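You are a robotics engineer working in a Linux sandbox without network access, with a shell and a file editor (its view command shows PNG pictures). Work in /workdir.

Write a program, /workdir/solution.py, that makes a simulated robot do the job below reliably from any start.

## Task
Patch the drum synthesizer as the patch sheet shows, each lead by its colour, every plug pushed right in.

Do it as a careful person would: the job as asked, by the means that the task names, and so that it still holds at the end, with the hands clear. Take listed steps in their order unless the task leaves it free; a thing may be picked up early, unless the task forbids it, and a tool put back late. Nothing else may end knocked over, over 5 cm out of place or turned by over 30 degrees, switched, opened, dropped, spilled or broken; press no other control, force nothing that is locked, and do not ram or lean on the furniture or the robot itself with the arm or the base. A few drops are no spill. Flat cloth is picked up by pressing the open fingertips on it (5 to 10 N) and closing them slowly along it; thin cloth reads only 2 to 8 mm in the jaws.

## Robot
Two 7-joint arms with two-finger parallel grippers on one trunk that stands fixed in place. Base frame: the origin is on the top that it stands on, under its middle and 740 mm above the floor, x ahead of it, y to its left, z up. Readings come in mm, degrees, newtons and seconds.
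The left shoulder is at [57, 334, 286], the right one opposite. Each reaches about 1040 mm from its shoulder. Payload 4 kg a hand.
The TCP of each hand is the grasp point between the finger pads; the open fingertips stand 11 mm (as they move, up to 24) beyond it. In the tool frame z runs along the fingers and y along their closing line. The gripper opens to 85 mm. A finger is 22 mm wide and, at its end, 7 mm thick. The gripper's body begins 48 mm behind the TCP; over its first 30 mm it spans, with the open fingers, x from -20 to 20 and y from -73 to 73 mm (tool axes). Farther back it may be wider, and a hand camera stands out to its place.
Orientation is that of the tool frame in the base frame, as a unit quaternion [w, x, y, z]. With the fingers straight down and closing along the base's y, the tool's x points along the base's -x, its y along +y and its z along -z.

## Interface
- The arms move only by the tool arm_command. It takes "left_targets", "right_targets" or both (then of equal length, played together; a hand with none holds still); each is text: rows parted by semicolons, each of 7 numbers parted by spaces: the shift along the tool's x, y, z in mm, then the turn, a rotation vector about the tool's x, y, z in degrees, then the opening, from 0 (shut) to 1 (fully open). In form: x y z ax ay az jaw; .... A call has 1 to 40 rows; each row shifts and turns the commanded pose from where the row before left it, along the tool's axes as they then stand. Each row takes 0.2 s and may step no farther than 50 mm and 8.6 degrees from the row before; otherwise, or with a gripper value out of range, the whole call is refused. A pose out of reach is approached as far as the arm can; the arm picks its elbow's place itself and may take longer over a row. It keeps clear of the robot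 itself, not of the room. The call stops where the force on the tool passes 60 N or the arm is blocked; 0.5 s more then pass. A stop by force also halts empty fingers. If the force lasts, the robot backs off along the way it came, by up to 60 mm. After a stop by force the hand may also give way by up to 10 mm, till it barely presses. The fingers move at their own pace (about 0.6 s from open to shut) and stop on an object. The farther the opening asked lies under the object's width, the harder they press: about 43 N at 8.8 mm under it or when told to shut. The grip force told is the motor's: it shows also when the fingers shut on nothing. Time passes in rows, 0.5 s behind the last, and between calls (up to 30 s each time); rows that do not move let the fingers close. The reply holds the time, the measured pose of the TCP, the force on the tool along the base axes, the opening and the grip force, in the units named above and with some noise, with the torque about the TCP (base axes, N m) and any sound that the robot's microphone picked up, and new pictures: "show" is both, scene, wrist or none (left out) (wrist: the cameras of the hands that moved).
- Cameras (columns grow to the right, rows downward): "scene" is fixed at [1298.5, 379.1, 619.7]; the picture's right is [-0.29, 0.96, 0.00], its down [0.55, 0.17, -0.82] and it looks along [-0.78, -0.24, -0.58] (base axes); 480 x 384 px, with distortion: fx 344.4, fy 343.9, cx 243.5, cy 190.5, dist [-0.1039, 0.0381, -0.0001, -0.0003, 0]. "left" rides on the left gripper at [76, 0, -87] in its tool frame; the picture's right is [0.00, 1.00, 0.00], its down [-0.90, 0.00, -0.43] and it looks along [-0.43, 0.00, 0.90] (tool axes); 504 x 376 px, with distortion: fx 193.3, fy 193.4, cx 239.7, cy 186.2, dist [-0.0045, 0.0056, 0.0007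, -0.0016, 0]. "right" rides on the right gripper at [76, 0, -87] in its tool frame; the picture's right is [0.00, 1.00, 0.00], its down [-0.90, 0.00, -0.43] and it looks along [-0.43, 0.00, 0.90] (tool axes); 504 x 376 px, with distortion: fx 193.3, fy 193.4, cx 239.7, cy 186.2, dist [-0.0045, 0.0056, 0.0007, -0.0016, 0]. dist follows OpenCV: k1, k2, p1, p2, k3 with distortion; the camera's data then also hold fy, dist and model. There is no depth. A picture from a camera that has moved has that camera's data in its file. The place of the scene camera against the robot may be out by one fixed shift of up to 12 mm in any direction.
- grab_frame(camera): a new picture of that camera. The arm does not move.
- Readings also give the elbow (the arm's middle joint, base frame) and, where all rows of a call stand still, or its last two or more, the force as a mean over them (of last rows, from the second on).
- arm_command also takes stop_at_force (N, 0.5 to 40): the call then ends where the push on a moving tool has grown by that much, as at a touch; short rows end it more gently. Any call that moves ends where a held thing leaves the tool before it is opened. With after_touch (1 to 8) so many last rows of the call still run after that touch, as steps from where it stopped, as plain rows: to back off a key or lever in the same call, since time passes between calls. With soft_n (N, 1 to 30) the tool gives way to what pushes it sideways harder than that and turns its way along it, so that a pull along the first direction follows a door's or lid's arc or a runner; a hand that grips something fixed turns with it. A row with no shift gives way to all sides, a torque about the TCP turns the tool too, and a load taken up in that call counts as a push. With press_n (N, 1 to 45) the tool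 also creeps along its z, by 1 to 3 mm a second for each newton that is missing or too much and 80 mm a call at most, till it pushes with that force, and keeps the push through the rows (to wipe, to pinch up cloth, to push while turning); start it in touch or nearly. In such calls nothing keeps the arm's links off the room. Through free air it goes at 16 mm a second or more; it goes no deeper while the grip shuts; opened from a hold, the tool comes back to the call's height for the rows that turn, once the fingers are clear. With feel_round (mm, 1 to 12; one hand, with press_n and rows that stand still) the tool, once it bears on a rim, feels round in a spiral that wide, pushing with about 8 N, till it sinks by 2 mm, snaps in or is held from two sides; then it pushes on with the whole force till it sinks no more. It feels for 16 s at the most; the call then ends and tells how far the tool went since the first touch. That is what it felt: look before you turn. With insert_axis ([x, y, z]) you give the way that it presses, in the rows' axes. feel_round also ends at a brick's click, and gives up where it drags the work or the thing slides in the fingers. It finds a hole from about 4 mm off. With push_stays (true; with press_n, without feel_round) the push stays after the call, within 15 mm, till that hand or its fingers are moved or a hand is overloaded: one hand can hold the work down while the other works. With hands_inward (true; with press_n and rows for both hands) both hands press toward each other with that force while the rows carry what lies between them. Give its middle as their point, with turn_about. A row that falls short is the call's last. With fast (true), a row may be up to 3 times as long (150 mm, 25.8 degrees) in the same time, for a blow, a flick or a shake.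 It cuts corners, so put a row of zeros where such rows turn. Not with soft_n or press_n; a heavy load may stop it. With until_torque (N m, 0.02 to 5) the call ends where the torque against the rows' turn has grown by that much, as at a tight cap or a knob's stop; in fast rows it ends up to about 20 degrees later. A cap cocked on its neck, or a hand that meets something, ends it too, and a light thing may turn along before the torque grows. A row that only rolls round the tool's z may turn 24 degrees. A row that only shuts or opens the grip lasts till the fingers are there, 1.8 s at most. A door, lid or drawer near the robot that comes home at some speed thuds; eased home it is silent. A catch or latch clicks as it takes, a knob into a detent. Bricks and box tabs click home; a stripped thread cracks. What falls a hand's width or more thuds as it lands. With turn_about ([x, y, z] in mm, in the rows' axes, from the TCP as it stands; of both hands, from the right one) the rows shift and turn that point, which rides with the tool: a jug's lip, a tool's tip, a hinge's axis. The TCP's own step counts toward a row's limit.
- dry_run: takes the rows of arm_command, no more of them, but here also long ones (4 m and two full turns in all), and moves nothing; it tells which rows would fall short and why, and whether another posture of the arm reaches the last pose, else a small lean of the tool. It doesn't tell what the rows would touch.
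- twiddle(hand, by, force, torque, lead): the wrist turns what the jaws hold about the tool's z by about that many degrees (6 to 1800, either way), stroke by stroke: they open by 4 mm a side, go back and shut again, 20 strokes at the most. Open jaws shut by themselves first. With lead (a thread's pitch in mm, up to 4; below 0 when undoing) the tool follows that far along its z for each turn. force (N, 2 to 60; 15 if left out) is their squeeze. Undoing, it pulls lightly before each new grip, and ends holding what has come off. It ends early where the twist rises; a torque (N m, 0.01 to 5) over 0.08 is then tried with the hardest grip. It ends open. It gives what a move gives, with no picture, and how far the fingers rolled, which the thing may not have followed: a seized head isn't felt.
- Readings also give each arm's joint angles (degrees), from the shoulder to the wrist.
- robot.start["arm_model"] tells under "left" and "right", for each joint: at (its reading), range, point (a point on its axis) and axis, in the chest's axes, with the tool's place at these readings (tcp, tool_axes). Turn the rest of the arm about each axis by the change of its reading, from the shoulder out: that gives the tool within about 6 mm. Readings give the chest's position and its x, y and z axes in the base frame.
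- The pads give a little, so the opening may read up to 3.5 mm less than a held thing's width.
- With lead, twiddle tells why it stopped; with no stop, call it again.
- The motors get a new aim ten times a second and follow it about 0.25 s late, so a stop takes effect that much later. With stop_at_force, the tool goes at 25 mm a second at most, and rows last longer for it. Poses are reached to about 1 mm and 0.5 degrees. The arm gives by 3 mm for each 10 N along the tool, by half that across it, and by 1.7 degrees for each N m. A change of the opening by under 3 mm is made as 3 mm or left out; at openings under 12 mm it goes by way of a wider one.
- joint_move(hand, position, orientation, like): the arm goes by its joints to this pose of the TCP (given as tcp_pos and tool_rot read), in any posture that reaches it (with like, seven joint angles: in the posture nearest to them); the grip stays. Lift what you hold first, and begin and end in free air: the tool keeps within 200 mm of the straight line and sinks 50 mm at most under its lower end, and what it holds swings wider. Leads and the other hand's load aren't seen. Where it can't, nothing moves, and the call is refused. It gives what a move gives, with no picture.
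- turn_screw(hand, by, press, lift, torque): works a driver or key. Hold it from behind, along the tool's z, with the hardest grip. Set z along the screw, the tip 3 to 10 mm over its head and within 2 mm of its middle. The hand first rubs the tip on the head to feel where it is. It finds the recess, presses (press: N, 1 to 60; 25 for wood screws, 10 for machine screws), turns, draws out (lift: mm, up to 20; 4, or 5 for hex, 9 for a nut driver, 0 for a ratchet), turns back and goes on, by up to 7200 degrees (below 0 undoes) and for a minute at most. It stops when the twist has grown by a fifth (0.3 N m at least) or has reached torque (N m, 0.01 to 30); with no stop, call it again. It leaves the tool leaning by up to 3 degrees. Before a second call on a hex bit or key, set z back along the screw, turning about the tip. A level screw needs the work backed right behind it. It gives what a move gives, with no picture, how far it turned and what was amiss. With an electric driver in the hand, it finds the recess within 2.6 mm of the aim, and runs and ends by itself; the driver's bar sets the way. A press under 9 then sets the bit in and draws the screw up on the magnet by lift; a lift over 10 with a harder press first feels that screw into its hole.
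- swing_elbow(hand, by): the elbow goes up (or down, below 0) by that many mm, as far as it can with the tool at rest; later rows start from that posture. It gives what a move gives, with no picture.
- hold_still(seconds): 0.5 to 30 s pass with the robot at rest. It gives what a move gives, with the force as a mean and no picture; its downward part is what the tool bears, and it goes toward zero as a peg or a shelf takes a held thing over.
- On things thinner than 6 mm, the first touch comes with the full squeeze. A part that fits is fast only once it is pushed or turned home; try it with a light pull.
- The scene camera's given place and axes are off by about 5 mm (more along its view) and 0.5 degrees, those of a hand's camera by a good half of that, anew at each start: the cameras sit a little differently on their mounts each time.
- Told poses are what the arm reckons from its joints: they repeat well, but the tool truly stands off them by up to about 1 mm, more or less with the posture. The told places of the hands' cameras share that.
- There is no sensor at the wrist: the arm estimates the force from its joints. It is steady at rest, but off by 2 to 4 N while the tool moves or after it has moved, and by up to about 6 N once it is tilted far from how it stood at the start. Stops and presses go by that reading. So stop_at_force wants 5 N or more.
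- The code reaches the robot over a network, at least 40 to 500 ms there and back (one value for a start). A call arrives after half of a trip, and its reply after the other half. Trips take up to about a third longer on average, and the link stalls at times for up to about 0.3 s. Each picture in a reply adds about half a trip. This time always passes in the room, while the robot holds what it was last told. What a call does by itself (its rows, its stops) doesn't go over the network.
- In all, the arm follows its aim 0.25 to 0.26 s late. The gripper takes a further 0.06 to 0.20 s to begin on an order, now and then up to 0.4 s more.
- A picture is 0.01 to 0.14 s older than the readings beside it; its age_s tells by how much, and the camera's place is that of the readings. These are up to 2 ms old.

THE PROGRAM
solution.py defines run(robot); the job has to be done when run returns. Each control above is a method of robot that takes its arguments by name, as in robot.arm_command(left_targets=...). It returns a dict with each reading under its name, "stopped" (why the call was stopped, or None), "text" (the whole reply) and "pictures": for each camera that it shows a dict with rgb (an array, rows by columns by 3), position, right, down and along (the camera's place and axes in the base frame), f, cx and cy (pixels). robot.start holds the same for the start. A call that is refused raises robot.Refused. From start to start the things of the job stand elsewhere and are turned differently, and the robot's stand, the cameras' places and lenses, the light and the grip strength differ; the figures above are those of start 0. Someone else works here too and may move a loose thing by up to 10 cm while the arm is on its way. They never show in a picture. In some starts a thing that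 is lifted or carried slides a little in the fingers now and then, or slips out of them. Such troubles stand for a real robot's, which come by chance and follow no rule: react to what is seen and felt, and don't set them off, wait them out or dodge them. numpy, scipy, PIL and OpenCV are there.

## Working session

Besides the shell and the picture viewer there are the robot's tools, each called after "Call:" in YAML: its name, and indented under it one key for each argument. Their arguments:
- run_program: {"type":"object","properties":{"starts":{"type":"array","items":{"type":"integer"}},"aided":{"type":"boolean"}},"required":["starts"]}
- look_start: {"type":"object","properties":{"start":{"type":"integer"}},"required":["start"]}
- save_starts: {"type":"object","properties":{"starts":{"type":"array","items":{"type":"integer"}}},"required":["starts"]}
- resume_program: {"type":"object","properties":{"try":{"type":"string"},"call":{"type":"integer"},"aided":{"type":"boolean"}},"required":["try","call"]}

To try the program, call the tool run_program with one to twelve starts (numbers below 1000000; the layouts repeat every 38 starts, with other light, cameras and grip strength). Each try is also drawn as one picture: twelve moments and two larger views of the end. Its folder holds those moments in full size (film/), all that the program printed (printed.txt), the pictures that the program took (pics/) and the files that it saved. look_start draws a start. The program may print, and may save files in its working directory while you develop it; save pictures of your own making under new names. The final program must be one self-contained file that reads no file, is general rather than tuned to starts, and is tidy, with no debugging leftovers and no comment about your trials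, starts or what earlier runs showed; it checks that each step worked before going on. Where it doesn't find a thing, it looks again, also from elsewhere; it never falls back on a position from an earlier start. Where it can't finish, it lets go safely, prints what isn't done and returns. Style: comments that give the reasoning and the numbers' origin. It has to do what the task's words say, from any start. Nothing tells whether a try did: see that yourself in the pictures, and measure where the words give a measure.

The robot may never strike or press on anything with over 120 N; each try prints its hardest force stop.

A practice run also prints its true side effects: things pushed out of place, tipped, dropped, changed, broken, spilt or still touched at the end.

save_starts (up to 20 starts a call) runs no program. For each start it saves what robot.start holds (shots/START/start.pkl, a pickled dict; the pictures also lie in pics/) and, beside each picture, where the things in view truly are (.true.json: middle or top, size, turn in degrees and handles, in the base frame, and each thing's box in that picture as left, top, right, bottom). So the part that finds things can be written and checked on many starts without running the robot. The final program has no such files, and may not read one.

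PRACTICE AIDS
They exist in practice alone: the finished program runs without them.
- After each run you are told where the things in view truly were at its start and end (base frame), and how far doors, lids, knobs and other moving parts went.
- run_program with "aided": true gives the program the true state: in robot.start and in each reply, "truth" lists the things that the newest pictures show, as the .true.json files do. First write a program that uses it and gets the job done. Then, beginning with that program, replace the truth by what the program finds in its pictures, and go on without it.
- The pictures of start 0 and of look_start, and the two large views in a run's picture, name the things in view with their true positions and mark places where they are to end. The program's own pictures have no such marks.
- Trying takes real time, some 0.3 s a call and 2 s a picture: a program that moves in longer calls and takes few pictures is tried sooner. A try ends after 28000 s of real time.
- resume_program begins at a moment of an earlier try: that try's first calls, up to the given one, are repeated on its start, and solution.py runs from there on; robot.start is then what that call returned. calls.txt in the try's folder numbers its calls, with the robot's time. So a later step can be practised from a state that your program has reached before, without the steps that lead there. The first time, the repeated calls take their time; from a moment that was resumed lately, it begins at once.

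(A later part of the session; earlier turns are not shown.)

```bash
cd /workdir; ls; wc -l src/*; md5sum solution.py; diff -r src src_034 | head -120
```

```text
__pycache__
b.sh
dev
fin.sh
mont.py
pics
runs
shots
solution.py
src
src_018
src_022
src_024
src_025
src_030
src_034
src_old1
start0
t1.py
t2.py
t3.py
t4.py
t5.py
tr.py
v
  222 src/10_core.py
  180 src/20_arm.py
  258 src/30_panel.py
  311 src/40_leads.py
  151 src/50_room.py
  842 src/60_job.py
 1964 total
11e87d8db80c4c92f13f8d65aafbbc76  solution.py
diff -r src/40_leads.py src_034/40_leads.py
224,225c224
<     mostly sits as it was taken, yet a pull on its cord can turn it far. It looks
<     alike in all views, which tells it from the background, for that changes.
---
>     mostly sits as it was taken, yet a pull on its cord can turn it far.
228,229c227
<     change = ramp(np.ptp([layer[0] for layer in layers], axis=0)[..., :3].max(-1), 0.1, 0.3)
<     closing, spread = np.array([0.0, 1.0, 0.0]), (4, 1.1, 2.7, 2, 11)
---
>     closing = np.array([0.0, 1.0, 0.0])
231,239c229,230
<     def frame(plug):
<         return np.array([plug.axis, closing, np.cross(plug.axis, closing)])
< 
<     def score(plugs, _=None):
<         offsets = np.hstack([(plugs.middle - guess.middle) @ frame(guess).T,
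<                              np.degrees(np.arcsin(plugs.axis @ frame(guess)[1:].T))]) / spread
<         outlines = [Outlines(view, layer, plugs) for view, layer in zip(views, layers)]
<         inside = views[0].sample(change, outlines[0].at(np.linspace(BARREL / 2, BARREL / 2 + PIN - 4, 9)))
<         return (np.mean([outline.held() for outline in outlines], 0) - 1.5 * inside.mean(1)
---
>     def score(plugs, offsets):
>         return (np.mean([Outlines(view, layer, plugs).held() for view, layer in zip(views, layers)], 0)
242,243c233,234
<     starts = [guess._replace(axis=turn(closing * angle) @ guess.axis) for angle in (0, 28, -28)]
<     best = max((best_near(start, frame(start), spread, score, 5000) for start in starts), key=score)
---
>     frame = np.array([guess.axis, closing, np.cross(guess.axis, closing)])
>     best = best_near(guess, frame, (4, 1.1, 2.7, 2, 11), score, 5000)
```

```bash
cd /workdir; cat src/10_core* src/20_arm*
```

```text
"""Patches the drum synthesizer as its patch sheet shows.

The arm nearer to the synthesizer finds the panel, reads the sheet and then takes
one plug after another from where it lies. Over the jack the hand's camera measures
how the plug sits in the fingers. The pin sweeps other cords off the jack, is felt
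into it and let go, and the fingertips press the plug home from above, which also
tells how deep it sits. A cord that has got under a plug is combed out. At the end
every plug is looked at from four sides, and pressed again if it stands proud.

The synthesizer stands loose, so wherever a cord could catch on the hand, the hand
moves by feel.
"""
import contextlib
import copy
import functools
import itertools
from collections import Counter, deque, namedtuple

import cv2
import numpy as np
from scipy.optimize import least_squares, minimize
from scipy.spatial.transform import Rotation

UP = np.array([0.0, 0.0, 1.0])


class Trouble(Exception):
    """A step did not work; the caller may look again and retry."""


class Snag(Trouble):
    """The hand, or the lead in it, was held back on its way."""


# ---------------------------------------------------------------------------
# Geometry. Lengths are in mm and angles in degrees, in the base frame.
# ---------------------------------------------------------------------------

def unit(v):
    return v / np.linalg.norm(v, axis=-1, keepdims=True)


def heading(yaw):
    return np.array([np.cos(np.radians(yaw)), np.sin(np.radians(yaw)), 0.0])


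def yaw_of(v):
    return np.degrees(np.arctan2(v[1], v[0]))


def wrap(angle):
    return (angle + 180.0) % 360.0 - 180.0


def turn(rotvec):
    return cv2.Rodrigues(np.radians(np.asarray(rotvec, float)))[0]


def turn_between(first, second):
    """Rotation vector from one attitude to another, in the axes of the first."""
    return np.degrees(Rotation.from_matrix(first.T @ second).as_rotvec())


def box_distance(points, low, high):
    """Signed distance from a box whose edges run along the points' axes."""
    d = np.maximum(np.subtract(low, points), np.subtract(points, high))
    return np.linalg.norm(np.maximum(d, 0), axis=-1) + np.minimum(d.max(-1), 0)


def segment_distance(points, a, b):
    t = np.clip((points - a) @ (b - a) / ((b - a) @ (b - a)), 0, 1)
    return np.linalg.norm(points - a - t[..., None] * (b - a), axis=-1)


class Pose(namedtuple('Pose', 'p yaw pitch')):
    """A tool pose with a level closing line, which is all that this job needs.

    The hand's camera is on the side that yaw points to. At pitch 0 the fingers
    point down; a positive pitch swings them toward yaw, so the camera is on top.
    """

    @property
    def R(self):
        c, s = np.cos(np.radians(self.pitch)), np.sin(np.radians(self.pitch))
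        h = heading(self.yaw)
        return np.column_stack([h * c + UP * s, (h[1], -h[0], 0.0), h * s - UP * c])

    def moved(self, by):
        return self._replace(p=self.p + by)

    def at_height(self, z):
        return self.moved(UP * (z - self.p[2]))

    def apart(self, other):
        """A distance in which a degree counts as much as it moves the camera."""
        return np.linalg.norm([*(self.p - other.p), 2 * (self.yaw - other.yaw), 2 * (self.pitch - other.pitch)])

    def to_base(self, points):
        return self.p + np.asarray(points, float) @ self.R.T

    @staticmethod
    def placing(tool_point, place, yaw, pitch):
        """The pose that brings a point of the tool to a place."""
        return Pose(place - Pose(np.zeros(3), yaw, pitch).to_base(tool_point), yaw, pitch)


def trace(poses, step=40.0, swing=8.0):
    """Poses along straight legs, without the first, no more than a step apart."""
    out = []
    for a, b in zip(poses, poses[1:]):
        angle = np.hypot(b.yaw - a.yaw, b.pitch - a.pitch)
        n = int(np.ceil(max(np.linalg.norm(b.p - a.p) / step, angle / swing, 1)))
        out += [Pose(*(x + (y - x) * k / n for x, y in zip(a, b))) for k in range(1, n + 1)]
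    return out


# ---------------------------------------------------------------------------
# The hand's shape, in the tool frame, for clearances and for what it hides.
# ---------------------------------------------------------------------------

CAMERA = np.array([76.0, 0.0, -87.0])
HALF_FINGER = 11.0


def fingertip(opening):
    """How far the tips stand beyond the TCP: each swings on a link of 57.5 mm."""
    return np.sqrt(57.5 ** 2 - (opening / 2 - 5.5) ** 2) - 33.0


def hand_parts(opening):
    """The corners of convex parts, measured in pictures of one hand by the other."""
    y, z = opening / 2, fingertip(opening)
    knuckle = np.array([62.0, -87.0]) + np.array([-5.0, 21.0]) * (85 - opening) / 71
    finger = [
        (11, [(y, z), (y + 7, z), (y + 13, z - 9), (y, z - 38), (y + 13, z - 34)]),
        (13, [(y, z - 38), (y + 11, z - 28), (y + 31, z - 47), (y + 2, z - 51)]),
        (11, [(y + 20, z - 52), (y + 31, z - 47), knuckle + (7, 0), knuckle - (10, 10)]),
        (19, [(y + 1, z - 42), (y + 13, z - 42), (21, -80), (6, -80)])]
    parts = [np.array([(sx * half, sy * a, b) for sx in (-1, 1) for a, b in outline])
             for half, outline in finger for sy in (-1, 1)]
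    ring = np.array([heading(a) for a in range(0, 360, 45)])
    parts.append(np.array([(sx * a, sy * b, c) for sx in (-1, 1) for sy in (-1, 1)
                           for a, b, c in ((18, 20, -48), (20, 43, -78), (34, 32, -105))]))
    parts.append(np.vstack([ring * 40 + UP * -105, ring * 45 + UP * -200]))
    parts.append(np.vstack([ring * 45 + UP * -200, ring * 48 + UP * -340]))
    parts.append(np.array(list(itertools.product((35, 77), (-47, 47), (-166, -141)))))
    parts.append(np.array(list(itertools.product((-58, -30), (-15, 15), (-120, -81)))))
    parts.append(np.array([(a, sy * 15, b) for sy in (-1, 1)
                           for a, b in ((88, -80), (62, -92), (74, -118), (100, -106))]))
    return parts


@functools.lru_cache(None)
def hand_points(opening):
    """Points on the parts' edges and diagonals, closer together than a plug is wide."""
    out = []
    for part in hand_parts(opening):
        for a, b in itertools.combinations(part, 2):
            out.append(np.linspace(a, b, int(np.linalg.norm(b - a) / (6 if a[2] > -150 else 30)) + 2))
    points = np.vstack(out)
    cells = np.round(points / np.clip(np.round(-points[:, 2:] / 12), 2, 14)).astype(int)
    return np.vstack([points[np.unique(cells, axis=0, return_index=True)[1]], *hand_parts(opening)])


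# ---------------------------------------------------------------------------
# Pictures
# ---------------------------------------------------------------------------

class View:
    """A picture with its camera's place, which calibration may correct."""

    def __init__(self, name, picture, gains=1, mount=np.zeros(6)):
        self.name, self.lens, self.mount = name, picture, mount
        self.rgb = np.asarray(picture['rgb'], np.float32) * gains
        self.told = (np.array(picture['position'], float),
                     np.array([picture[k] for k in ('right', 'down', 'along')], float))
        self.correct(0)
        self.seen = np.ones(self.rgb.shape[:2], np.float32)

    def correct(self, error):
        """Applies the mount's error and a further one: a shift and a turn in the camera's axes."""
        (position, axes), error = self.told, self.mount + error
        self.position, self.axes = position + error[:3] @ axes, turn(error[3:]).T @ axes

    def in_tool(self, p, R):
        """The view in the frame of the tool that carries the camera."""
        view = copy.copy(self)
        view.told = (self.told[0] - p) @ R, self.told[1] @ R
        view.correct(0)
        return view

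    def project(self, points):
        c = (np.asarray(points) - self.position) @ self.axes.T
        depth = np.maximum(c[..., 2], 1e-3)
        # Far outside the picture the lens polynomial would fold back into it.
        x, y = np.clip(c[..., 0] / depth, -2, 2), np.clip(c[..., 1] / depth, -2, 2)
        k1, k2, p1, p2, k3 = self.lens['dist']
        r = x * x + y * y
        gain = 1 + r * (k1 + r * (k2 + r * k3))
        return np.stack([
            self.lens['cx'] + self.lens['f'] * (x * gain + 2 * p1 * x * y + p2 * (r + 2 * x * x)),
            self.lens['cy'] + self.lens['fy'] * (y * gain + 2 * p2 * x * y + p1 * (r + 2 * y * y))], -1)

    def sample(self, image, points):
        """An image's values at a 2-D array of points in the room; 0 outside it."""
        uv = self.project(points).astype(np.float32)
        return cv2.remap(image, uv[..., 0], uv[..., 1], cv2.INTER_LINEAR)

    def hide(self, parts):
        """Marks the pixels behind convex parts as telling nothing."""
        for part in parts:
            a, b = np.triu_indices(len(part), 1)
            points = np.vstack([part[a] + (part[b] - part[a]) * t for t in np.linspace(0, 1, 6)])
            c = (points - self.position) @ self.axes.T
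            points = points[(c[:, 2] > 8) & (np.abs(c[:, :2]).max(1) < 2 * c[:, 2])]
            if len(points) > 2:
                hull = cv2.convexHull(np.round(self.project(points) * 8).astype(np.int32))
                cv2.fillConvexPoly(self.seen, hull, 0.0, shift=3)


def plane_grid(origin, across, down, us, vs):
    return origin + np.asarray(us)[None, :, None] * across + np.asarray(vs)[:, None, None] * down


# ---------------------------------------------------------------------------
# The arms
# ---------------------------------------------------------------------------

FULL_OPENING = 85.0
UPPER_ARM, FOREARM, TOOL_LENGTH = 421.0, 314.0, 310.0       # between the arm model's joints
EASY_SPAN = 710.0   # from shoulder to wrist; in a straighter arm the elbow hangs low and swings about
LEAST_SPAN = 260.0  # at 240 the elbow is bent to its end
STILL = np.zeros(6)
TOUCH = 7.0     # N: over the reading's error of 4, under the 10 that drag the synthesizer


class Arm:
    """One arm: its readings, its moves and its camera."""

    def __init__(self, robot, name, readings):
        self.robot, self.name, self.readings = robot, name, readings
        second_joint = robot.start['arm_model'][name]['point'][1]
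        self.shoulder = readings['chest position'] + second_joint @ np.array(readings['chest axes'])
        self.opening = min(self.width, FULL_OPENING)
        self.mount = np.zeros(6)
        self.gains = np.ones(3, np.float32)
        self.heard = ''

    def reading(self, what):
        return np.array(self.readings[f'{self.name}_{what}'], float)

    @property
    def p(self):
        return self.reading('tcp_pos')

    @property
    def R(self):
        return Rotation.from_quat(self.reading('tool_rot'), scalar_first=True).as_matrix()

    @property
    def width(self):
        return float(self.reading('gripper_width'))

    @property
    def force(self):
        return self.reading('force')

    @property
    def stopped_by_force(self):
        return 'force' in (self.readings.get('stopped') or '')

    @property
    def contorted(self):
        """Long turns of the hand can tip the shoulder over, and the elbow then hangs low. They can
        also bend the wrist the other way, and its last joint then ends where the hand looks ahead."""
        angles = self.reading('joint angles')
        return abs(wrap(angles[0] + self.outward(self.p))) > 100 or angles[5] < 0

    def outward(self, place):
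        return yaw_of(place - self.shoulder)

    def unwound(self, pose):
        """The pose with its yaw counted within the last joint's range, whose
        middle lies where the camera is on the side away from the shoulder."""
        outward = self.outward(pose.p)
        return pose._replace(yaw=outward + wrap(pose.yaw - outward))

    @property
    def pose(self):
        R = self.R
        return self.unwound(Pose(self.p, yaw_of(R[:, 1]) + 90, np.degrees(np.arctan2(R[2, 0], -R[2, 2]))))

    def parts(self):
        return [self.p + part @ self.R.T for part in hand_parts(min(self.width, FULL_OPENING))]

    def joints(self, pose):
        """The shoulder, the elbow and the wrist, with the elbow as high as it can be."""
        wrist = pose.to_base((0, 0, -TOOL_LENGTH))
        span, axis = np.linalg.norm(wrist - self.shoulder), unit(wrist - self.shoulder)
        along = min((UPPER_ARM ** 2 - FOREARM ** 2 + span ** 2) / (2 * span), UPPER_ARM)
        elbow = self.shoulder + along * axis + np.sqrt(UPPER_ARM ** 2 - along ** 2) * unit(UP - axis * axis[2])
        return self.shoulder, elbow, wrist

    def span(self, pose):
        return np.linalg.norm(self.joints(pose)[2] - self.shoulder)

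    def spare_reach(self, pose):
        return EASY_SPAN - self.span(pose)

    def drawn_in(self, pose):
        """The pose, moved toward the shoulder if the arm would be too straight there."""
        for _ in range(2):
            pose = pose.moved(heading(self.outward(self.joints(pose)[2])) * min(self.spare_reach(pose), 0))
        return pose

    def lift_elbow(self):
        """The arm lets its elbow sink when the hand turns; this brings it back up."""
        lack = self.joints(self.pose)[1][2] - self.reading('elbow')[2]
        if lack > 25:
            with contextlib.suppress(self.robot.Refused):
                self.readings.update(self.robot.swing_elbow(hand=self.name, by=float(lack)))
                note('  elbow', lack, self.joints(self.pose)[1][2] - self.reading('elbow')[2], self.reading('joint angles'))

    def targets(self, rows):
        jaw = self.opening / FULL_OPENING
        return {f'{self.name}_targets': ';'.join(' '.join(f'{v:.3f}' for v in (*row, jaw)) for row in rows)}

    def rows_along(self, poses, step=48.0, swing=8.4):
        """Rows from here through the poses, a little under the interface's limits."""
        p, R, rows = self.p, self.R, []
        for pose in trace([self.pose, *map(self.unwound, poses)], step, swing):
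            shift, rotation = pose.p - p, turn_between(R, pose.R)
            n = int(np.linalg.norm(rotation) / (swing + 0.1)) + 1
            for _ in range(n):
                rows.append(np.r_[shift @ R, rotation] / n)
                R = R @ turn(rotation / n)
            p = pose.p
        return rows

    def reaches(self, *poses):
        """Whether the arm could follow this path from where it is."""
        rows = self.rows_along(poses, step=250.0, swing=25.0)
        return 'fall short' not in self.robot.dry_run(**self.targets(rows[:40]))['text']

    def call(self, rows, **options):
        """Sends rows; tells why the call stopped, if it did."""
        self.heard = ''
        for first in range(0, len(rows), 40):
            self.readings.update(self.robot.arm_command(**self.targets(rows[first:first + 40]), **options))
            lines = self.readings['text'].splitlines()
            self.heard += ' '.join(line for line in lines if line.startswith('heard'))
            why = self.readings['stopped'] or next((line for line in lines if 'out of reach' in line), None)
            if why:
                return why
        return None

    def go(self, *poses, step=48.0, **options):
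        """Moves through poses and comes to rest, or raises why it didn't."""
        why = self.call(self.rows_along(poses, step) + [STILL], **options)
        if why:
            raise Trouble(why)

    def feel(self, *poses, step=10.0, patience=3):
        """Moves until something holds the hand back; tells whether it got through.

        The reading's own error can stop it too, but not twice at one place.
        """
        ahead, stops = trace([self.pose, *map(self.unwound, poses)], step, 4.0), []
        while self.call(self.rows_along(ahead) + [STILL], stop_at_force=TOUCH):
            here = self.pose
            note('  stop', str(self.readings['stopped'])[17:70], here.p, here.yaw, here.pitch, self.force, 'to', ahead[-1].p)
            if len(stops) == patience or any(here.apart(stop) < 18 for stop in stops):
                return False
            stops.append(here)
            ahead = ahead[np.argmin([pose.apart(here) for pose in ahead]) + 1:] or ahead[-1:]
        return True

    def set_fingers(self, opening):
        self.opening = opening
        self.call([STILL])

    def wait(self, seconds):
        for left in range(seconds, 0, -30):
            self.readings.update(self.robot.hold_still(seconds=min(left, 30)))

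    def unfold(self, pose):
        """Goes by the joints to a pose, with the elbow up and no joint near its end."""
        outward = self.outward(pose.p)
        like = [-outward, 35, 0, 75, 0, 60, wrap(outward - pose.yaw)]
        try:
            self.readings.update(self.robot.joint_move(
                hand=self.name, position=pose.p.tolist(), like=[float(angle) for angle in like],
                orientation=Rotation.from_matrix(pose.R).as_quat(scalar_first=True).tolist()))
        except self.robot.Refused:
            return False
        return np.linalg.norm(self.p - pose.p) < 10

    def picture(self):
        reply = self.robot.grab_frame(camera=self.name)
        view = View(self.name, reply['pictures'][self.name], self.gains, self.mount)
        view.hide(self.parts()[:-1])    # the last part is the camera itself
        return view
```

```bash
cd /workdir; cat src/30_panel* src/40_leads*
```

```text
# ---------------------------------------------------------------------------
# The synthesizer and its patch sheet. Both carry the same drawing; its sizes
# were measured in calibrated pictures. On the drawing u runs to the right and
# v to the front, from the first jack of the first module.
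# ---------------------------------------------------------------------------

JACK_PITCH = np.array([56.0, 46.0])
JACKS = list(itertools.product(range(4), range(4)))     # (module, row)
KNOB_V = -47.0
PANEL_Z = 61.0                                          # a 50 mm case on an 11 mm board
BOARD_Z = 11.0
DRAWING_MIDDLE = np.array([84.0, 48.0])
MODULE_COLOURS = np.array([(238, 220, 178), (172, 190, 190), (235, 186, 146), (186, 196, 138)], np.float32)
MOUNT_ERROR = np.array([2.5, 2.5, 4.5, 0.3, 0.3, 0.3])  # as the interface tells them
POSTURE_ERROR = np.repeat([0.6, 0.12], 3)
SHEET_SCALE = 1.08
SHEET_LEAN = 30.0
SHEET_EDGES = ((-48.0, -114.0), (378.0, 191.0))         # an A3 page, in mm from its first jack


def drawing(u, v, frame):
    """The panel's coloured modules, jacks and knobs inside a frame of one colour."""
    module = np.clip(np.round(u / JACK_PITCH[0]), 0, 3)
    row = np.clip(np.round(v / JACK_PITCH[1]), 0, 3)
    du = u - module * JACK_PITCH[0]
    image = MODULE_COLOURS[module.astype(int)]
    image[np.hypot(du, v - row * JACK_PITCH[1]) < 5.5] = 70
    image[np.hypot(du, v - KNOB_V) < 10.5] = 50
    off = np.maximum(np.abs(u - DRAWING_MIDDLE[0]) - 112, np.abs(v - DRAWING_MIDDLE[1]) - 116)
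    image[off > 0] = 50
    image[off > 6] = frame
    return image, (off < 11).astype(np.float32)


def tints(rgb):
    """Log brightness and two log colour ratios: a cast only shifts these."""
    r, g, b = np.moveaxis(np.log(rgb + 12.0), -1, 0)
    return np.stack([(r + g + b) / 6, (r - b) * 2, (g - (r + b) / 2) * 4], -1).astype(np.float32)


def hue(rgb):
    """Two log colour ratios, which shade hardly changes."""
    return tints(np.asarray(rgb, np.float32))[..., 1:] / np.float32((2, 3))


def without_leads(view):
    """A balanced view with only the panel's own pale hues left, for the leads' strong ones would drown them."""
    own = np.vstack([hue(MODULE_COLOURS), (0, 0)])
    pale = np.linalg.norm(hue(view.rgb)[..., None, :] - own, axis=-1).min(-1) < 0.2
    view = copy.copy(view)
    view.seen = view.seen * cv2.erode(np.float32(pale), np.ones((3, 3)))
    return view


def likeness(image, template, mask):
    """Normalised correlation of a masked colour template at every place."""
    n = mask.sum()
    template = (template - np.tensordot(mask, template, 2) / n) * mask[..., None]
    power = cv2.matchTemplate((image * image).sum(2), mask, cv2.TM_CCORR)
    for channel in cv2.split(image):
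        power -= cv2.matchTemplate(channel, mask, cv2.TM_CCORR) ** 2 / n
    match = cv2.matchTemplate(image, template.astype(np.float32), cv2.TM_CCORR)
    return match / np.sqrt(np.maximum(power, n * 0.02) * (template ** 2).sum())


def peak(scores):
    """The highest value and its column and row, to a fraction of a cell."""
    j, i = np.unravel_index(scores.argmax(), scores.shape)
    place = np.array([i, j], float)
    for k, line in enumerate((scores[j, max(i - 1, 0):i + 2], scores[max(j - 1, 0):j + 2, i])):
        if len(line) == 3:
            place[k] += (line[0] - line[2]) / (2 * (line[0] + line[2] - 2 * line[1]) - 1e-9)
    return scores[j, i], place


class Panel:
    """Where the synthesizer stands."""

    def __init__(self, origin, yaw):
        self.origin, self.yaw = np.array(origin, float), yaw
        self.right, self.front = heading(yaw), heading(yaw - 90)

    def place(self, u, v, z=None):
        p = self.origin + u * self.right + v * self.front
        return p if z is None else np.array([p[0], p[1], z])

    def jack(self, jack):
        return self.place(*JACK_PITCH * jack)

    def grid(self, us, vs):
        return plane_grid(self.origin, self.right, self.front, us, vs)

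    def local(self, points):
        """Points as u, v and the height over the table."""
        return (points - self.origin * (1, 1, 0)) @ np.array([self.right, self.front, UP]).T

    @property
    def middle(self):
        return self.place(*DRAWING_MIDDLE)

    @staticmethod
    def around(middle, yaw):
        return Panel(middle - Panel(np.zeros(3), yaw).middle, yaw)

    def moved(self, shift, swing):
        return Panel.around(self.middle + (*shift, 0), self.yaw + swing)


def search_panel(view, middle, reach, yaws, cell):
    """Looks for the panel in a top view of its plane; gives a score and a Panel."""
    n = int(175 / cell)
    span = np.arange(-int(reach / cell) - n, int(reach / cell) + n + 1) * cell
    grid = plane_grid(np.array([*middle[:2], PANEL_Z]), heading(0), heading(90), span, span)
    image = tints(view.sample(view.rgb, grid))
    seen = view.sample(view.seen, grid) > 0.5
    if not seen.any():
        return 0.0, None
    image[~seen] = image[seen].mean(0)
    offsets = plane_grid(np.zeros(3), heading(0), heading(90), *[np.arange(-n, n + 1) * cell] * 2)
    best = 0.0, None
    for yaw in yaws:
        right, front = heading(yaw), heading(yaw - 90)
        template, mask = drawing(offsets @ right + DRAWING_MIDDLE[0], offsets @ front + DRAWING_MIDDLE[1], 50)
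        score, place = peak(likeness(image, tints(cv2.GaussianBlur(template, (0, 0), 0.8)), mask))
        if score > best[0]:
            best = score, Panel.around(grid[n, n] + (*place * cell, 0), yaw)
    return best


def spot_jacks(view, panel, reach, jacks=JACKS):
    """The pixels of the empty jacks that lie within reach of where they should."""
    cell, half = 0.5, 10.0
    span = np.arange(-half - reach, half + reach + cell / 2, cell)
    n = int(round(reach / cell))
    offsets = plane_grid(np.zeros(3), heading(0), heading(90), span[n:-n], span[n:-n])
    r = np.linalg.norm(offsets, axis=2)
    sides = [np.float32((r < half) & (offsets @ heading(yaw) < 4)) for yaw in range(0, 360, 45)]
    grey = view.rgb.mean(2)
    found = {}
    for jack in jacks:
        centre = panel.jack(jack)
        grid = plane_grid(centre, panel.right, panel.front, span, span)
        if view.sample(view.seen, grid[n:-n, n:-n]).min() < 0.5:
            continue
        # A 7 mm hole in a grey 15 mm ring, blurred as the camera's pixels blur it.
        ring = np.select([r < 3.5, r < 7.5], [0.0, 0.55], 1.0).astype(np.float32)
        pixels = view.project([centre, centre + panel.right, centre + panel.front])
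        blur = np.clip(0.8 / cell / np.linalg.norm(pixels[1:] - pixels[0], axis=1), 0.7, 6)
        ring = cv2.GaussianBlur(ring, (0, 0), blur[0], sigmaY=blur[1])
        # Where a cord passes beside the jack, that side is left out and the rest must match better.
        for masks, least in (([None], 0.85), (sides, 0.94)):
            scores = [cv2.matchTemplate(view.sample(grey, grid), ring, cv2.TM_CCOEFF_NORMED, mask=mask)
                      for mask in masks]
            score, place = peak(np.nan_to_num(scores, posinf=0, neginf=0).max(0))
            du, dv = place * cell - reach
            if score > least and max(abs(du), abs(dv)) < reach - cell:
                found[jack] = view.project(centre + du * panel.right + dv * panel.front)
                break
    return found


def jack_misses(view, panel, jacks):
    """In units of the 0.25 pixels to which a jack is found."""
    return (view.project([panel.jack(j) for j in jacks]) - list(jacks.values())).ravel() / 0.25


def adjust(panel, sightings, mount_error=np.zeros(6)):
    """Fits the panel's pose to the jacks seen in views, and with it the camera's
    mount, by as much as that may be off.

    Each view may be off a little by itself, since the arm stands off its told
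    pose. Gives the panel, the mount's change and the rms miss in pixels.
    """
    spread = np.r_[10.0, 10.0, 2.0, mount_error, np.tile(POSTURE_ERROR, len(sightings))]

    def unpack(offsets):
        x = offsets * spread
        return panel.moved(x[:2], x[2]), x[3:9], x[9:].reshape(-1, 6)

    def misses(offsets):
        moved, mount, postures = unpack(offsets)
        for (view, _), posture in zip(sightings, postures):
            view.correct(mount + posture)
        return np.concatenate([jack_misses(view, moved, jacks) for view, jacks in sightings] + [offsets])

    best = least_squares(misses, spread * 0, loss='soft_l1').x
    return *unpack(best)[:2], 0.25 * np.sqrt(np.mean(misses(best)[:-len(spread)] ** 2))


def white_balance(views, face):
    """The gains that give the modules on the panel or the sheet their own colours.
    Glare only adds light, so the darker half of the samples is used."""
    steps = np.arange(4)
    grid = face.grid(np.add.outer(steps * JACK_PITCH[0], (-18, 18)).ravel(), steps * JACK_PITCH[1])
    ratios = np.vstack([(view.sample(view.rgb, grid) / np.repeat(MODULE_COLOURS, 2, 0))
                        [view.sample(view.seen, grid) > 0.5] for view in views])
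    if len(ratios) < 8:
        return np.ones(3, np.float32)
    level = ratios.mean(1)
    return (1 / np.median(ratios[level <= np.median(level)], 0)).astype(np.float32)


class Sheet:
    """Where the patch sheet stands: its first jack, its turn and its lean."""

    def __init__(self, origin, yaw, lean):
        self.origin, self.yaw, self.lean = np.array(origin, float), yaw, lean
        self.right = heading(yaw)
        self.down = heading(yaw - 90) * np.sin(np.radians(lean)) - UP * np.cos(np.radians(lean))
        self.normal = np.cross(self.down, self.right)

    def grid(self, us, vs):
        return plane_grid(self.origin, self.right * SHEET_SCALE, self.down * SHEET_SCALE, us, vs)

    @property
    def corners(self):
        return plane_grid(self.origin, self.right, self.down, *zip(*SHEET_EDGES)).reshape(-1, 3)

    def distance(self, points):
        """From the page, and from the stand that fills the wedge behind it."""
        (left, top), (right, bottom) = SHEET_EDGES
        local = (points - self.origin) @ np.array([self.right, self.down, self.normal]).T
        depth = 5 + np.clip(local[..., 1] - top, 0, None) * np.tan(np.radians(self.lean))
        local[..., 2] = np.where(local[..., 2] < 0, np.minimum(local[..., 2] + depth, 0), local[..., 2])
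        return box_distance(local, (left, top, -1), (right, bottom + 20, 1))


def search_sheet(view, panel):
    """Looks for the sheet, which stands on the table behind the synthesizer."""
    cell = 4.0
    us, vs = np.arange(-44, 213, cell), np.arange(-80, 177, cell)
    template, mask = drawing(*np.meshgrid(us, vs), (225, 205, 185))
    template = tints(cv2.GaussianBlur(template, (0, 0), 0.8))
    # The dots, which differ from patch to patch, are left out of the match.
    for jack in JACKS:
        mask[np.hypot(*np.meshgrid(us - jack[0] * JACK_PITCH[0], vs - jack[1] * JACK_PITCH[1])) < 13] = 0
    image = tints(view.rgb)
    best = 0.0, None
    wide, tall = np.arange(-500, 400, cell), np.arange(-120, 217, cell)
    height = SHEET_EDGES[1][1] * np.cos(np.radians(SHEET_LEAN))
    for swing, v in itertools.product(range(-24, 25, 4), range(-400, -150, 15)):
        sheet = Sheet(panel.place(-200, v, height), panel.yaw + swing, SHEET_LEAN)
        score, place = peak(likeness(view.sample(image, sheet.grid(wide, tall)), template, mask))
        if score > best[0]:
            du, dv = place * cell + (wide[0] - us[0], tall[0] - vs[0])
            best = score, Sheet(sheet.grid([du], [dv])[0, 0], sheet.yaw, sheet.lean)
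    if best[1] is None:
        return best

    def unlike(x):
        return -likeness(view.sample(image, Sheet(x[:3], *x[3:]).grid(us, vs)), template, mask)[0, 0]

    x = np.r_[best[1].origin, best[1].yaw, best[1].lean]
    fit = minimize(unlike, x, method='Nelder-Mead', options=dict(
        initial_simplex=np.vstack([x, x + np.diag([6, 6, 6, 3, 3])]), xatol=0.2, fatol=1e-4))
    return -fit.fun, Sheet(fit.x[:3], *fit.x[3:])


# ---------------------------------------------------------------------------
# The leads. A plug is a chrome pin, a coloured barrel and a black strain
# relief; sizes and colours were measured in calibrated, balanced pictures.
# ---------------------------------------------------------------------------

PIN, BARREL, RELIEF = 30.0, 28.0, 10.0
PIN_RADIUS, RADIUS, RELIEF_RADIUS = 3.1, 7.0, 4.4
LEAD_COLOURS = {'red': (195, 62, 52), 'blue': (50, 80, 150), 'yellow': (240, 195, 45),
                'green': (55, 125, 55), 'purple': (110, 55, 150), 'white': (235, 228, 212)}
WOOD, DARK_WOOD, BOARD_COLOUR = (180, 135, 80), (90, 50, 30), (120, 97, 78)


class Plug(namedtuple('Plug', 'middle axis')):
    """The middle of the barrel and the direction of the pin."""

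    @property
    def tip(self):
        return self.middle + self.axis * (BARREL / 2 + PIN)

    @property
    def tail(self):
        return self.middle - self.axis * (BARREL / 2 + RELIEF)

    def in_tool(self, p, R):
        return Plug((self.middle - p) @ R, self.axis @ R)

    def in_base(self, p, R):
        return Plug(p + R @ self.middle, R @ self.axis)

    @property
    def lowest(self):
        """The height of the lowest point: of the tip, or of a rim of the barrel."""
        rise = self.axis[..., 2]
        rim = -BARREL / 2 * np.abs(rise) - RADIUS * np.sqrt(1 - rise ** 2)
        return self.middle[..., 2] + np.minimum(rim, (BARREL / 2 + PIN - PIN_RADIUS) * rise - PIN_RADIUS)

    def distance(self, points):
        end = self.axis * (BARREL / 2 - RADIUS / 2)
        return np.minimum(segment_distance(points, self.middle - end, self.middle + end) - RADIUS,
                          segment_distance(points, self.tail, self.tip) - PIN_RADIUS)


class Find(namedtuple('Find', 'score plug view')):
    """What may be a loose plug. One in clear view scores 4 to 6, anything else under 3.8."""

    @property
    def sure(self):
        return self.score > 3.8


def ramp(value, none, full):
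    return np.clip((value - none) / (full - none), 0, 1)


def colourness(rgb, colour):
    """From 0 to 1, how much nearer each pixel is to a lead's colour than to any other."""
    rivals = [value for name, value in LEAD_COLOURS.items() if name != colour] + [WOOD, DARK_WOOD]
    if colour != 'white':
        rivals += [BOARD_COLOUR, *MODULE_COLOURS]
    hues = hue(rgb)
    own, *others = [np.linalg.norm(hues - hue(value), axis=-1) for value in [LEAD_COLOURS[colour]] + rivals]
    share = ramp(np.min(others, 0) - own, -0.3, 0.3)
    return share * ramp(rgb.mean(-1), 90, 160) if colour == 'white' else share


def darkness(rgb):
    return ramp(rgb.max(-1), 120, 60)


def read_patch(view, sheet):
    """The two jacks of each colour, from the dots on the sheet's drawing."""
    span = np.arange(-7.0, 7.5)
    disc = np.hypot(*np.meshgrid(span, span)) <= 7
    rgb = view.rgb * white_balance([view], sheet)
    patch = {}
    for jack in JACKS:
        grid = sheet.grid(span + jack[0] * JACK_PITCH[0], span + jack[1] * JACK_PITCH[1])
        if view.sample(view.seen, grid).min() < 0.5:
            raise Trouble('a part of the sheet is hidden')
        # Another lead's line may cross a dot, but covers less than half of it.
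        dot = view.sample(rgb, grid)
        share, colour = max((colourness(dot, colour)[disc].mean(), colour) for colour in LEAD_COLOURS)
        if share > (0.7 if colour == 'white' else 0.4):
            patch.setdefault(colour, []).append(jack)
    if not patch or any(len(jacks) != 2 for jacks in patch.values()):
        raise Trouble('the dots on the sheet do not pair up')
    return patch


def plug_layers(view, colour):
    """A picture prepared for Outlines: its log colours; and how much a pixel or one beside
    it has the colour, how dark it is, whether it is seen, and how much it has the colour itself."""
    own = colourness(view.rgb, colour)
    return (np.dstack([np.log(view.rgb + 25), view.seen]),
            np.dstack([cv2.dilate(own, np.ones((3, 3))), darkness(view.rgb), view.seen, own]))


class Outlines:
    """Many poses of a plug, and how well one picture bears each of them out."""

    def __init__(self, view, layers, plugs):
        self.view, self.layers, self.plugs = view, layers, plugs
        sight = plugs.middle - view.position
        self.pixel = np.linalg.norm(sight, axis=1)[:, None, None] / view.lens['f']
        self.sight = unit(sight)[:, None]
        self.side = unit(np.cross(plugs.axis[:, None], self.sight))
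        self.ahead = np.cross(self.sight, self.side)        # along the axis as the picture shows it
        self.near = np.cross(plugs.axis[:, None], self.side)

    def at(self, along, across=0.0):
        along, across = (a.ravel()[:, None] for a in np.broadcast_arrays(along, across))
        return self.plugs.middle[:, None] + along * self.plugs.axis[:, None] + across * self.side

    def arc(self, toward, degrees, count):
        angles = np.radians(np.linspace(-degrees, degrees, count))[:, None]
        return np.sin(angles) * self.side + np.cos(angles) * toward

    def contrast(self, points, outward):
        """How much the picture changes across an outline, and whether it is seen there."""
        inner, outer = (self.view.sample(self.layers[0], points + outward * self.pixel * k) for k in (-0.9, 0.9))
        step = inner[..., :3] - outer[..., :3]
        # A change of colour tells more than one of brightness, which shadows make too.
        return np.linalg.norm(step - 0.6 * step.mean(-1, keepdims=True), axis=-1), inner[..., 3] * outer[..., 3]

    def relief(self):
        return self.view.sample(self.layers[1], self.at(-BARREL / 2 - np.linspace(4, RELIEF - 2, 3), [[-1], [1]]))

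    def lying(self):
        """The features of a loose plug: its outline, its barrel's colour and its dark relief.
        Each counts above 0 where it is there, below 0 where it is not, and 0 where it is hidden."""
        def edge(points, outward, coloured):
            step, seen = self.contrast(points, outward)
            weight = 0.25 + 0.75 * self.view.sample(self.layers[1], points)[..., 0] if coloured else 1.0
            return np.mean((weight * step / (step + 0.18) - 0.25) * seen, 1)

        half, features = BARREL / 2, []
        facing = np.sum(self.plugs.axis[:, None] * self.sight, 2, keepdims=True)
        for sign, neck in ((-1, RELIEF_RADIUS), (1, PIN_RADIUS)):
            # On an end that faces the camera, the colour goes on to the pin or relief.
            rim = self.arc(self.near, 45, 5) * np.where(sign * facing < 0, neck, RADIUS)
            features += [
                edge(self.at(np.linspace(2 - half, half - 2, 9), sign * RADIUS), sign * self.side, True),
                edge(self.at(sign * half) + rim, sign * self.ahead, True),
                edge(self.at(half + np.linspace(3, PIN - 4, 9), sign * PIN_RADIUS), sign * self.side, False)]
        fill = self.view.sample(self.layers[1], self.at(np.linspace(3 - half, half - 3, 6), [[-3.5], [3.5]]))
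        relief = self.relief()
        return np.array(features + [np.mean((fill[..., 0] - 0.6) * fill[..., 2], 1),
                                    np.mean((relief[..., 1] - 0.6) * relief[..., 2], 1)])

    def held(self):
        """The score of a plug in the fingers. Their shade spoils its colour, so only edges count;
        the barrel's rims and the pin's round end tell how far it has slid and turned."""
        def edge(points, outward):
            step, _ = self.contrast(points, outward)
            return np.mean(step / (step + 0.15), 1)

        half, tip = BARREL / 2, self.arc(self.ahead, 70, 9)
        score = self.relief()[..., 1].mean(1) + edge(self.at(half + PIN - PIN_RADIUS) + tip * PIN_RADIUS, tip)
        for along, degrees, radius in ((half, 60, RADIUS), (-half, 45, RADIUS), (-half, 40, RELIEF_RADIUS)):
            score += edge(self.at(along) + self.arc(self.near, degrees, 7) * radius, self.ahead)
        for sign in (-1, 1):
            score += 0.5 * edge(self.at(np.linspace(2 - half, half - 2, 9), sign * RADIUS), self.side)
            score += edge(self.at(half + np.linspace(8, PIN - 4, 9), sign * PIN_RADIUS), self.side)
        return score

    def standing(self):
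        """The score of a plug in a jack, by the outlines that tell its height: its foot and its shoulder."""
        def edge(points, outward):
            step, seen = self.contrast(points, outward)
            own = self.view.sample(self.layers[1], points - 1.2 * outward * self.pixel)[..., 3]
            return np.mean(own * step / (step + 0.25) * seen, 1)

        foot, shoulder, relief = self.at(BARREL / 2), self.at(-BARREL / 2), self.relief()
        return (edge(foot + self.arc(self.near, 60, 7) * RADIUS, self.ahead)
                + edge(shoulder + self.arc(self.near, 40, 5) * RELIEF_RADIUS, -self.ahead)
                + 0.5 * edge(shoulder + self.arc(-self.near, 75, 6)[:, [0, 1, 4, 5]] * RADIUS, -self.ahead)
                + 0.5 * np.mean(relief[..., 1] * relief[..., 2], 1))


def best_near(guess, frame, spread, score, count):
    """The plug near a guess that scores best, as a batch of one.

    frame holds three directions: along the guess, and two across it. spread
    tells how far the guess may be off along them (mm), and how far it may point
    off toward the last two (degrees). Ever narrower clouds of poses are tried,
    each drawn round the best of the one before. score is given their offsets
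    too, in units of the spread.
    """
    def plugs(x):
        return Plug(guess.middle + x[:, :3] @ frame, unit(guess.axis + np.radians(x[:, 3:]) @ frame[1:]))

    random = np.random.default_rng(0)
    mean, cover = np.zeros(5), np.diag(np.square(spread))
    for share in (1, 2.5, 4, 5, 5, 7, 7, 7, 7):
        x = random.multivariate_normal(mean, cover, int(count / share))
        best = x[np.argsort(score(plugs(x), x / spread))[-30:]]
        mean, cover = best.mean(0), 1.3 * np.cov(best.T) + 0.1 * cover
    return plugs(mean[None])


def fit_plug(views, colour, guess, frame, spread, ground=None):
    """The loose plug near a guess that the views bear out best, and the evidence in each.
    Where the height of the ground is given, a plug that rests on it is preferred."""
    layers = [plug_layers(view, colour) for view in views]

    def evidence(plugs):
        return np.array([Outlines(view, layer, plugs).lying() for view, layer in zip(views, layers)])

    def score(plugs, offsets):
        over = 0 if ground is None else plugs.lowest - ground
        return (evidence(plugs).sum((0, 1)) - 0.02 * np.sum(offsets ** 2, 1)
                - np.maximum(-0.15 * over, 0.04 * np.minimum(over, 8)))

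    best = best_near(guess, frame, spread, score, 1500)
    return Plug(best.middle[0], best.axis[0]), evidence(best)[..., 0]


def fit_held(views, colour, guess):
    """The plug in the fingers, from views in the tool frame.

    Flat pads let it slide and turn between them, but hardly across them. It
    mostly sits as it was taken, yet a pull on its cord can turn it far. It looks
    alike in all views, which tells it from the background, for that changes.
    """
    layers = [plug_layers(view, colour) for view in views]
    change = ramp(np.ptp([layer[0] for layer in layers], axis=0)[..., :3].max(-1), 0.1, 0.3)
    closing, spread = np.array([0.0, 1.0, 0.0]), (4, 1.1, 2.7, 2, 11)

    def frame(plug):
        return np.array([plug.axis, closing, np.cross(plug.axis, closing)])

    def score(plugs, _=None):
        offsets = np.hstack([(plugs.middle - guess.middle) @ frame(guess).T,
                             np.degrees(np.arcsin(plugs.axis @ frame(guess)[1:].T))]) / spread
        outlines = [Outlines(view, layer, plugs) for view, layer in zip(views, layers)]
        inside = views[0].sample(change, outlines[0].at(np.linspace(BARREL / 2, BARREL / 2 + PIN - 4, 9)))
        return (np.mean([outline.held() for outline in outlines], 0) - 1.5 * inside.mean(1)
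                - 0.06 * np.sum(np.log1p(offsets ** 2 * (2, 2, 4, 2, 20)), 1))

    starts = [guess._replace(axis=turn(closing * angle) @ guess.axis) for angle in (0, 28, -28)]
    best = max((best_near(start, frame(start), spread, score, 5000) for start in starts), key=score)
    return Plug(best.middle[0], best.axis[0])


def convincing(evidence, least):
    """A plug in clear view scores 2 to 3; a cord, a print or a shadow mostly under 1.2."""
    return evidence.sum() > least and evidence[-2] > 0.1


def level_frame(plug):
    """Along a plug, level across it, and up across it."""
    side = unit(np.cross(UP, plug.axis))
    return np.array([plug.axis, side, np.cross(plug.axis, side)])


def locate_plug(views, colour, guess, ground):
    """A loose plug, and the evidence in each view, from a guess that fits the first one.

    A single view hardly shows how near a plug is, or how far its cord lifts its tail.
    """
    sight = unit(guess.middle - views[0].position)
    side = unit(np.cross(sight, guess.axis))
    frame = np.array([np.cross(side, sight), side, sight])
    floor = ground(guess.middle)
    plug, evidence = fit_plug(views, colour, guess, frame, (2, 2, 10, 5, 15), floor)
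    if len(views) > 1:
        plug, evidence = fit_plug(views, colour, plug, frame, (1.5, 1, 3, 3, 6), floor)
    return plug._replace(middle=plug.middle + UP * max(floor - plug.lowest, 0)), evidence


def search_plugs(view, colour, ground, lowest=0.0):
    """The plugs of a colour that lie in one picture on ground of at least a height, as Finds.

    A filter shaped like a plug is run over a top view, which is laid on the
    heights that ground gives. Its peaks are then put to the test of locate_plug.
    """
    cell = 2.0
    span = np.arange(-150, 151) * cell
    grid = plane_grid(view.position * (1, 1, 0), heading(0), heading(90), span, span)
    grid[..., 2] = ground(grid) + RADIUS
    seen = view.sample(view.seen, grid)
    own = view.sample(colourness(view.rgb, colour), grid) * seen
    dark = view.sample(darkness(view.rgb), grid) * seen
    offsets = plane_grid(np.zeros(3), heading(0), heading(90), *[np.arange(-22, 23) * cell] * 2)

    def area(yaw, first, last, inner, outer):
        along, across = offsets @ heading(yaw), np.abs(offsets @ heading(yaw + 90))
        mask = (along >= first) & (along <= last) & (across >= inner) & (across <= outer)
        return mask.astype(np.float32) / mask.sum()

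    yaws, half, scores = np.arange(0, 360, 10), BARREL / 2, []
    for yaw in yaws:
        barrel = area(yaw, 2 - half, half - 2, 0, RADIUS - 1.5)
        flanks = area(yaw, -half, half, RADIUS + 2, RADIUS + 7)
        relief = area(yaw, -half - RELIEF + 1, -half - 2, 0, 2.5)
        pin = area(yaw, half + 2, half + 20, 0, 2.5)
        cord = area(yaw, -half - RELIEF - 16, -half - RELIEF - 2, 0, 2)
        scores.append(cv2.filter2D(own, -1, barrel - 0.7 * flanks - 0.3 * relief + 0.3 * cord)
                      + cv2.filter2D(dark, -1, 0.5 * relief - 0.25 * pin - 0.25 * flanks))
    score, direction = np.max(scores, 0), yaws[np.argmax(scores, 0)]
    peaks = np.argwhere((score == cv2.dilate(score, np.ones((7, 7)))) & (score > 0.8) & (grid[..., 2] > lowest))
    # The pale edges of the sheet pass for white more easily, and the panel's modules even more so.
    handicap = 0 if colour != 'white' else 1.5 if lowest else 0.9
    finds = []
    for at in sorted(map(tuple, peaks), key=lambda at: -score[at])[:5]:
        plug, evidence = locate_plug([view], colour, Plug(grid[at], heading(direction[at])), ground)
        if convincing(evidence[0], 1.1) and all(np.linalg.norm(plug.middle - find.plug.middle) > 10 for find in finds):
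            finds.append(Find(2 * score[at] + evidence.sum() - handicap, plug, view))
    return sorted(finds, key=lambda find: -find.score)
```

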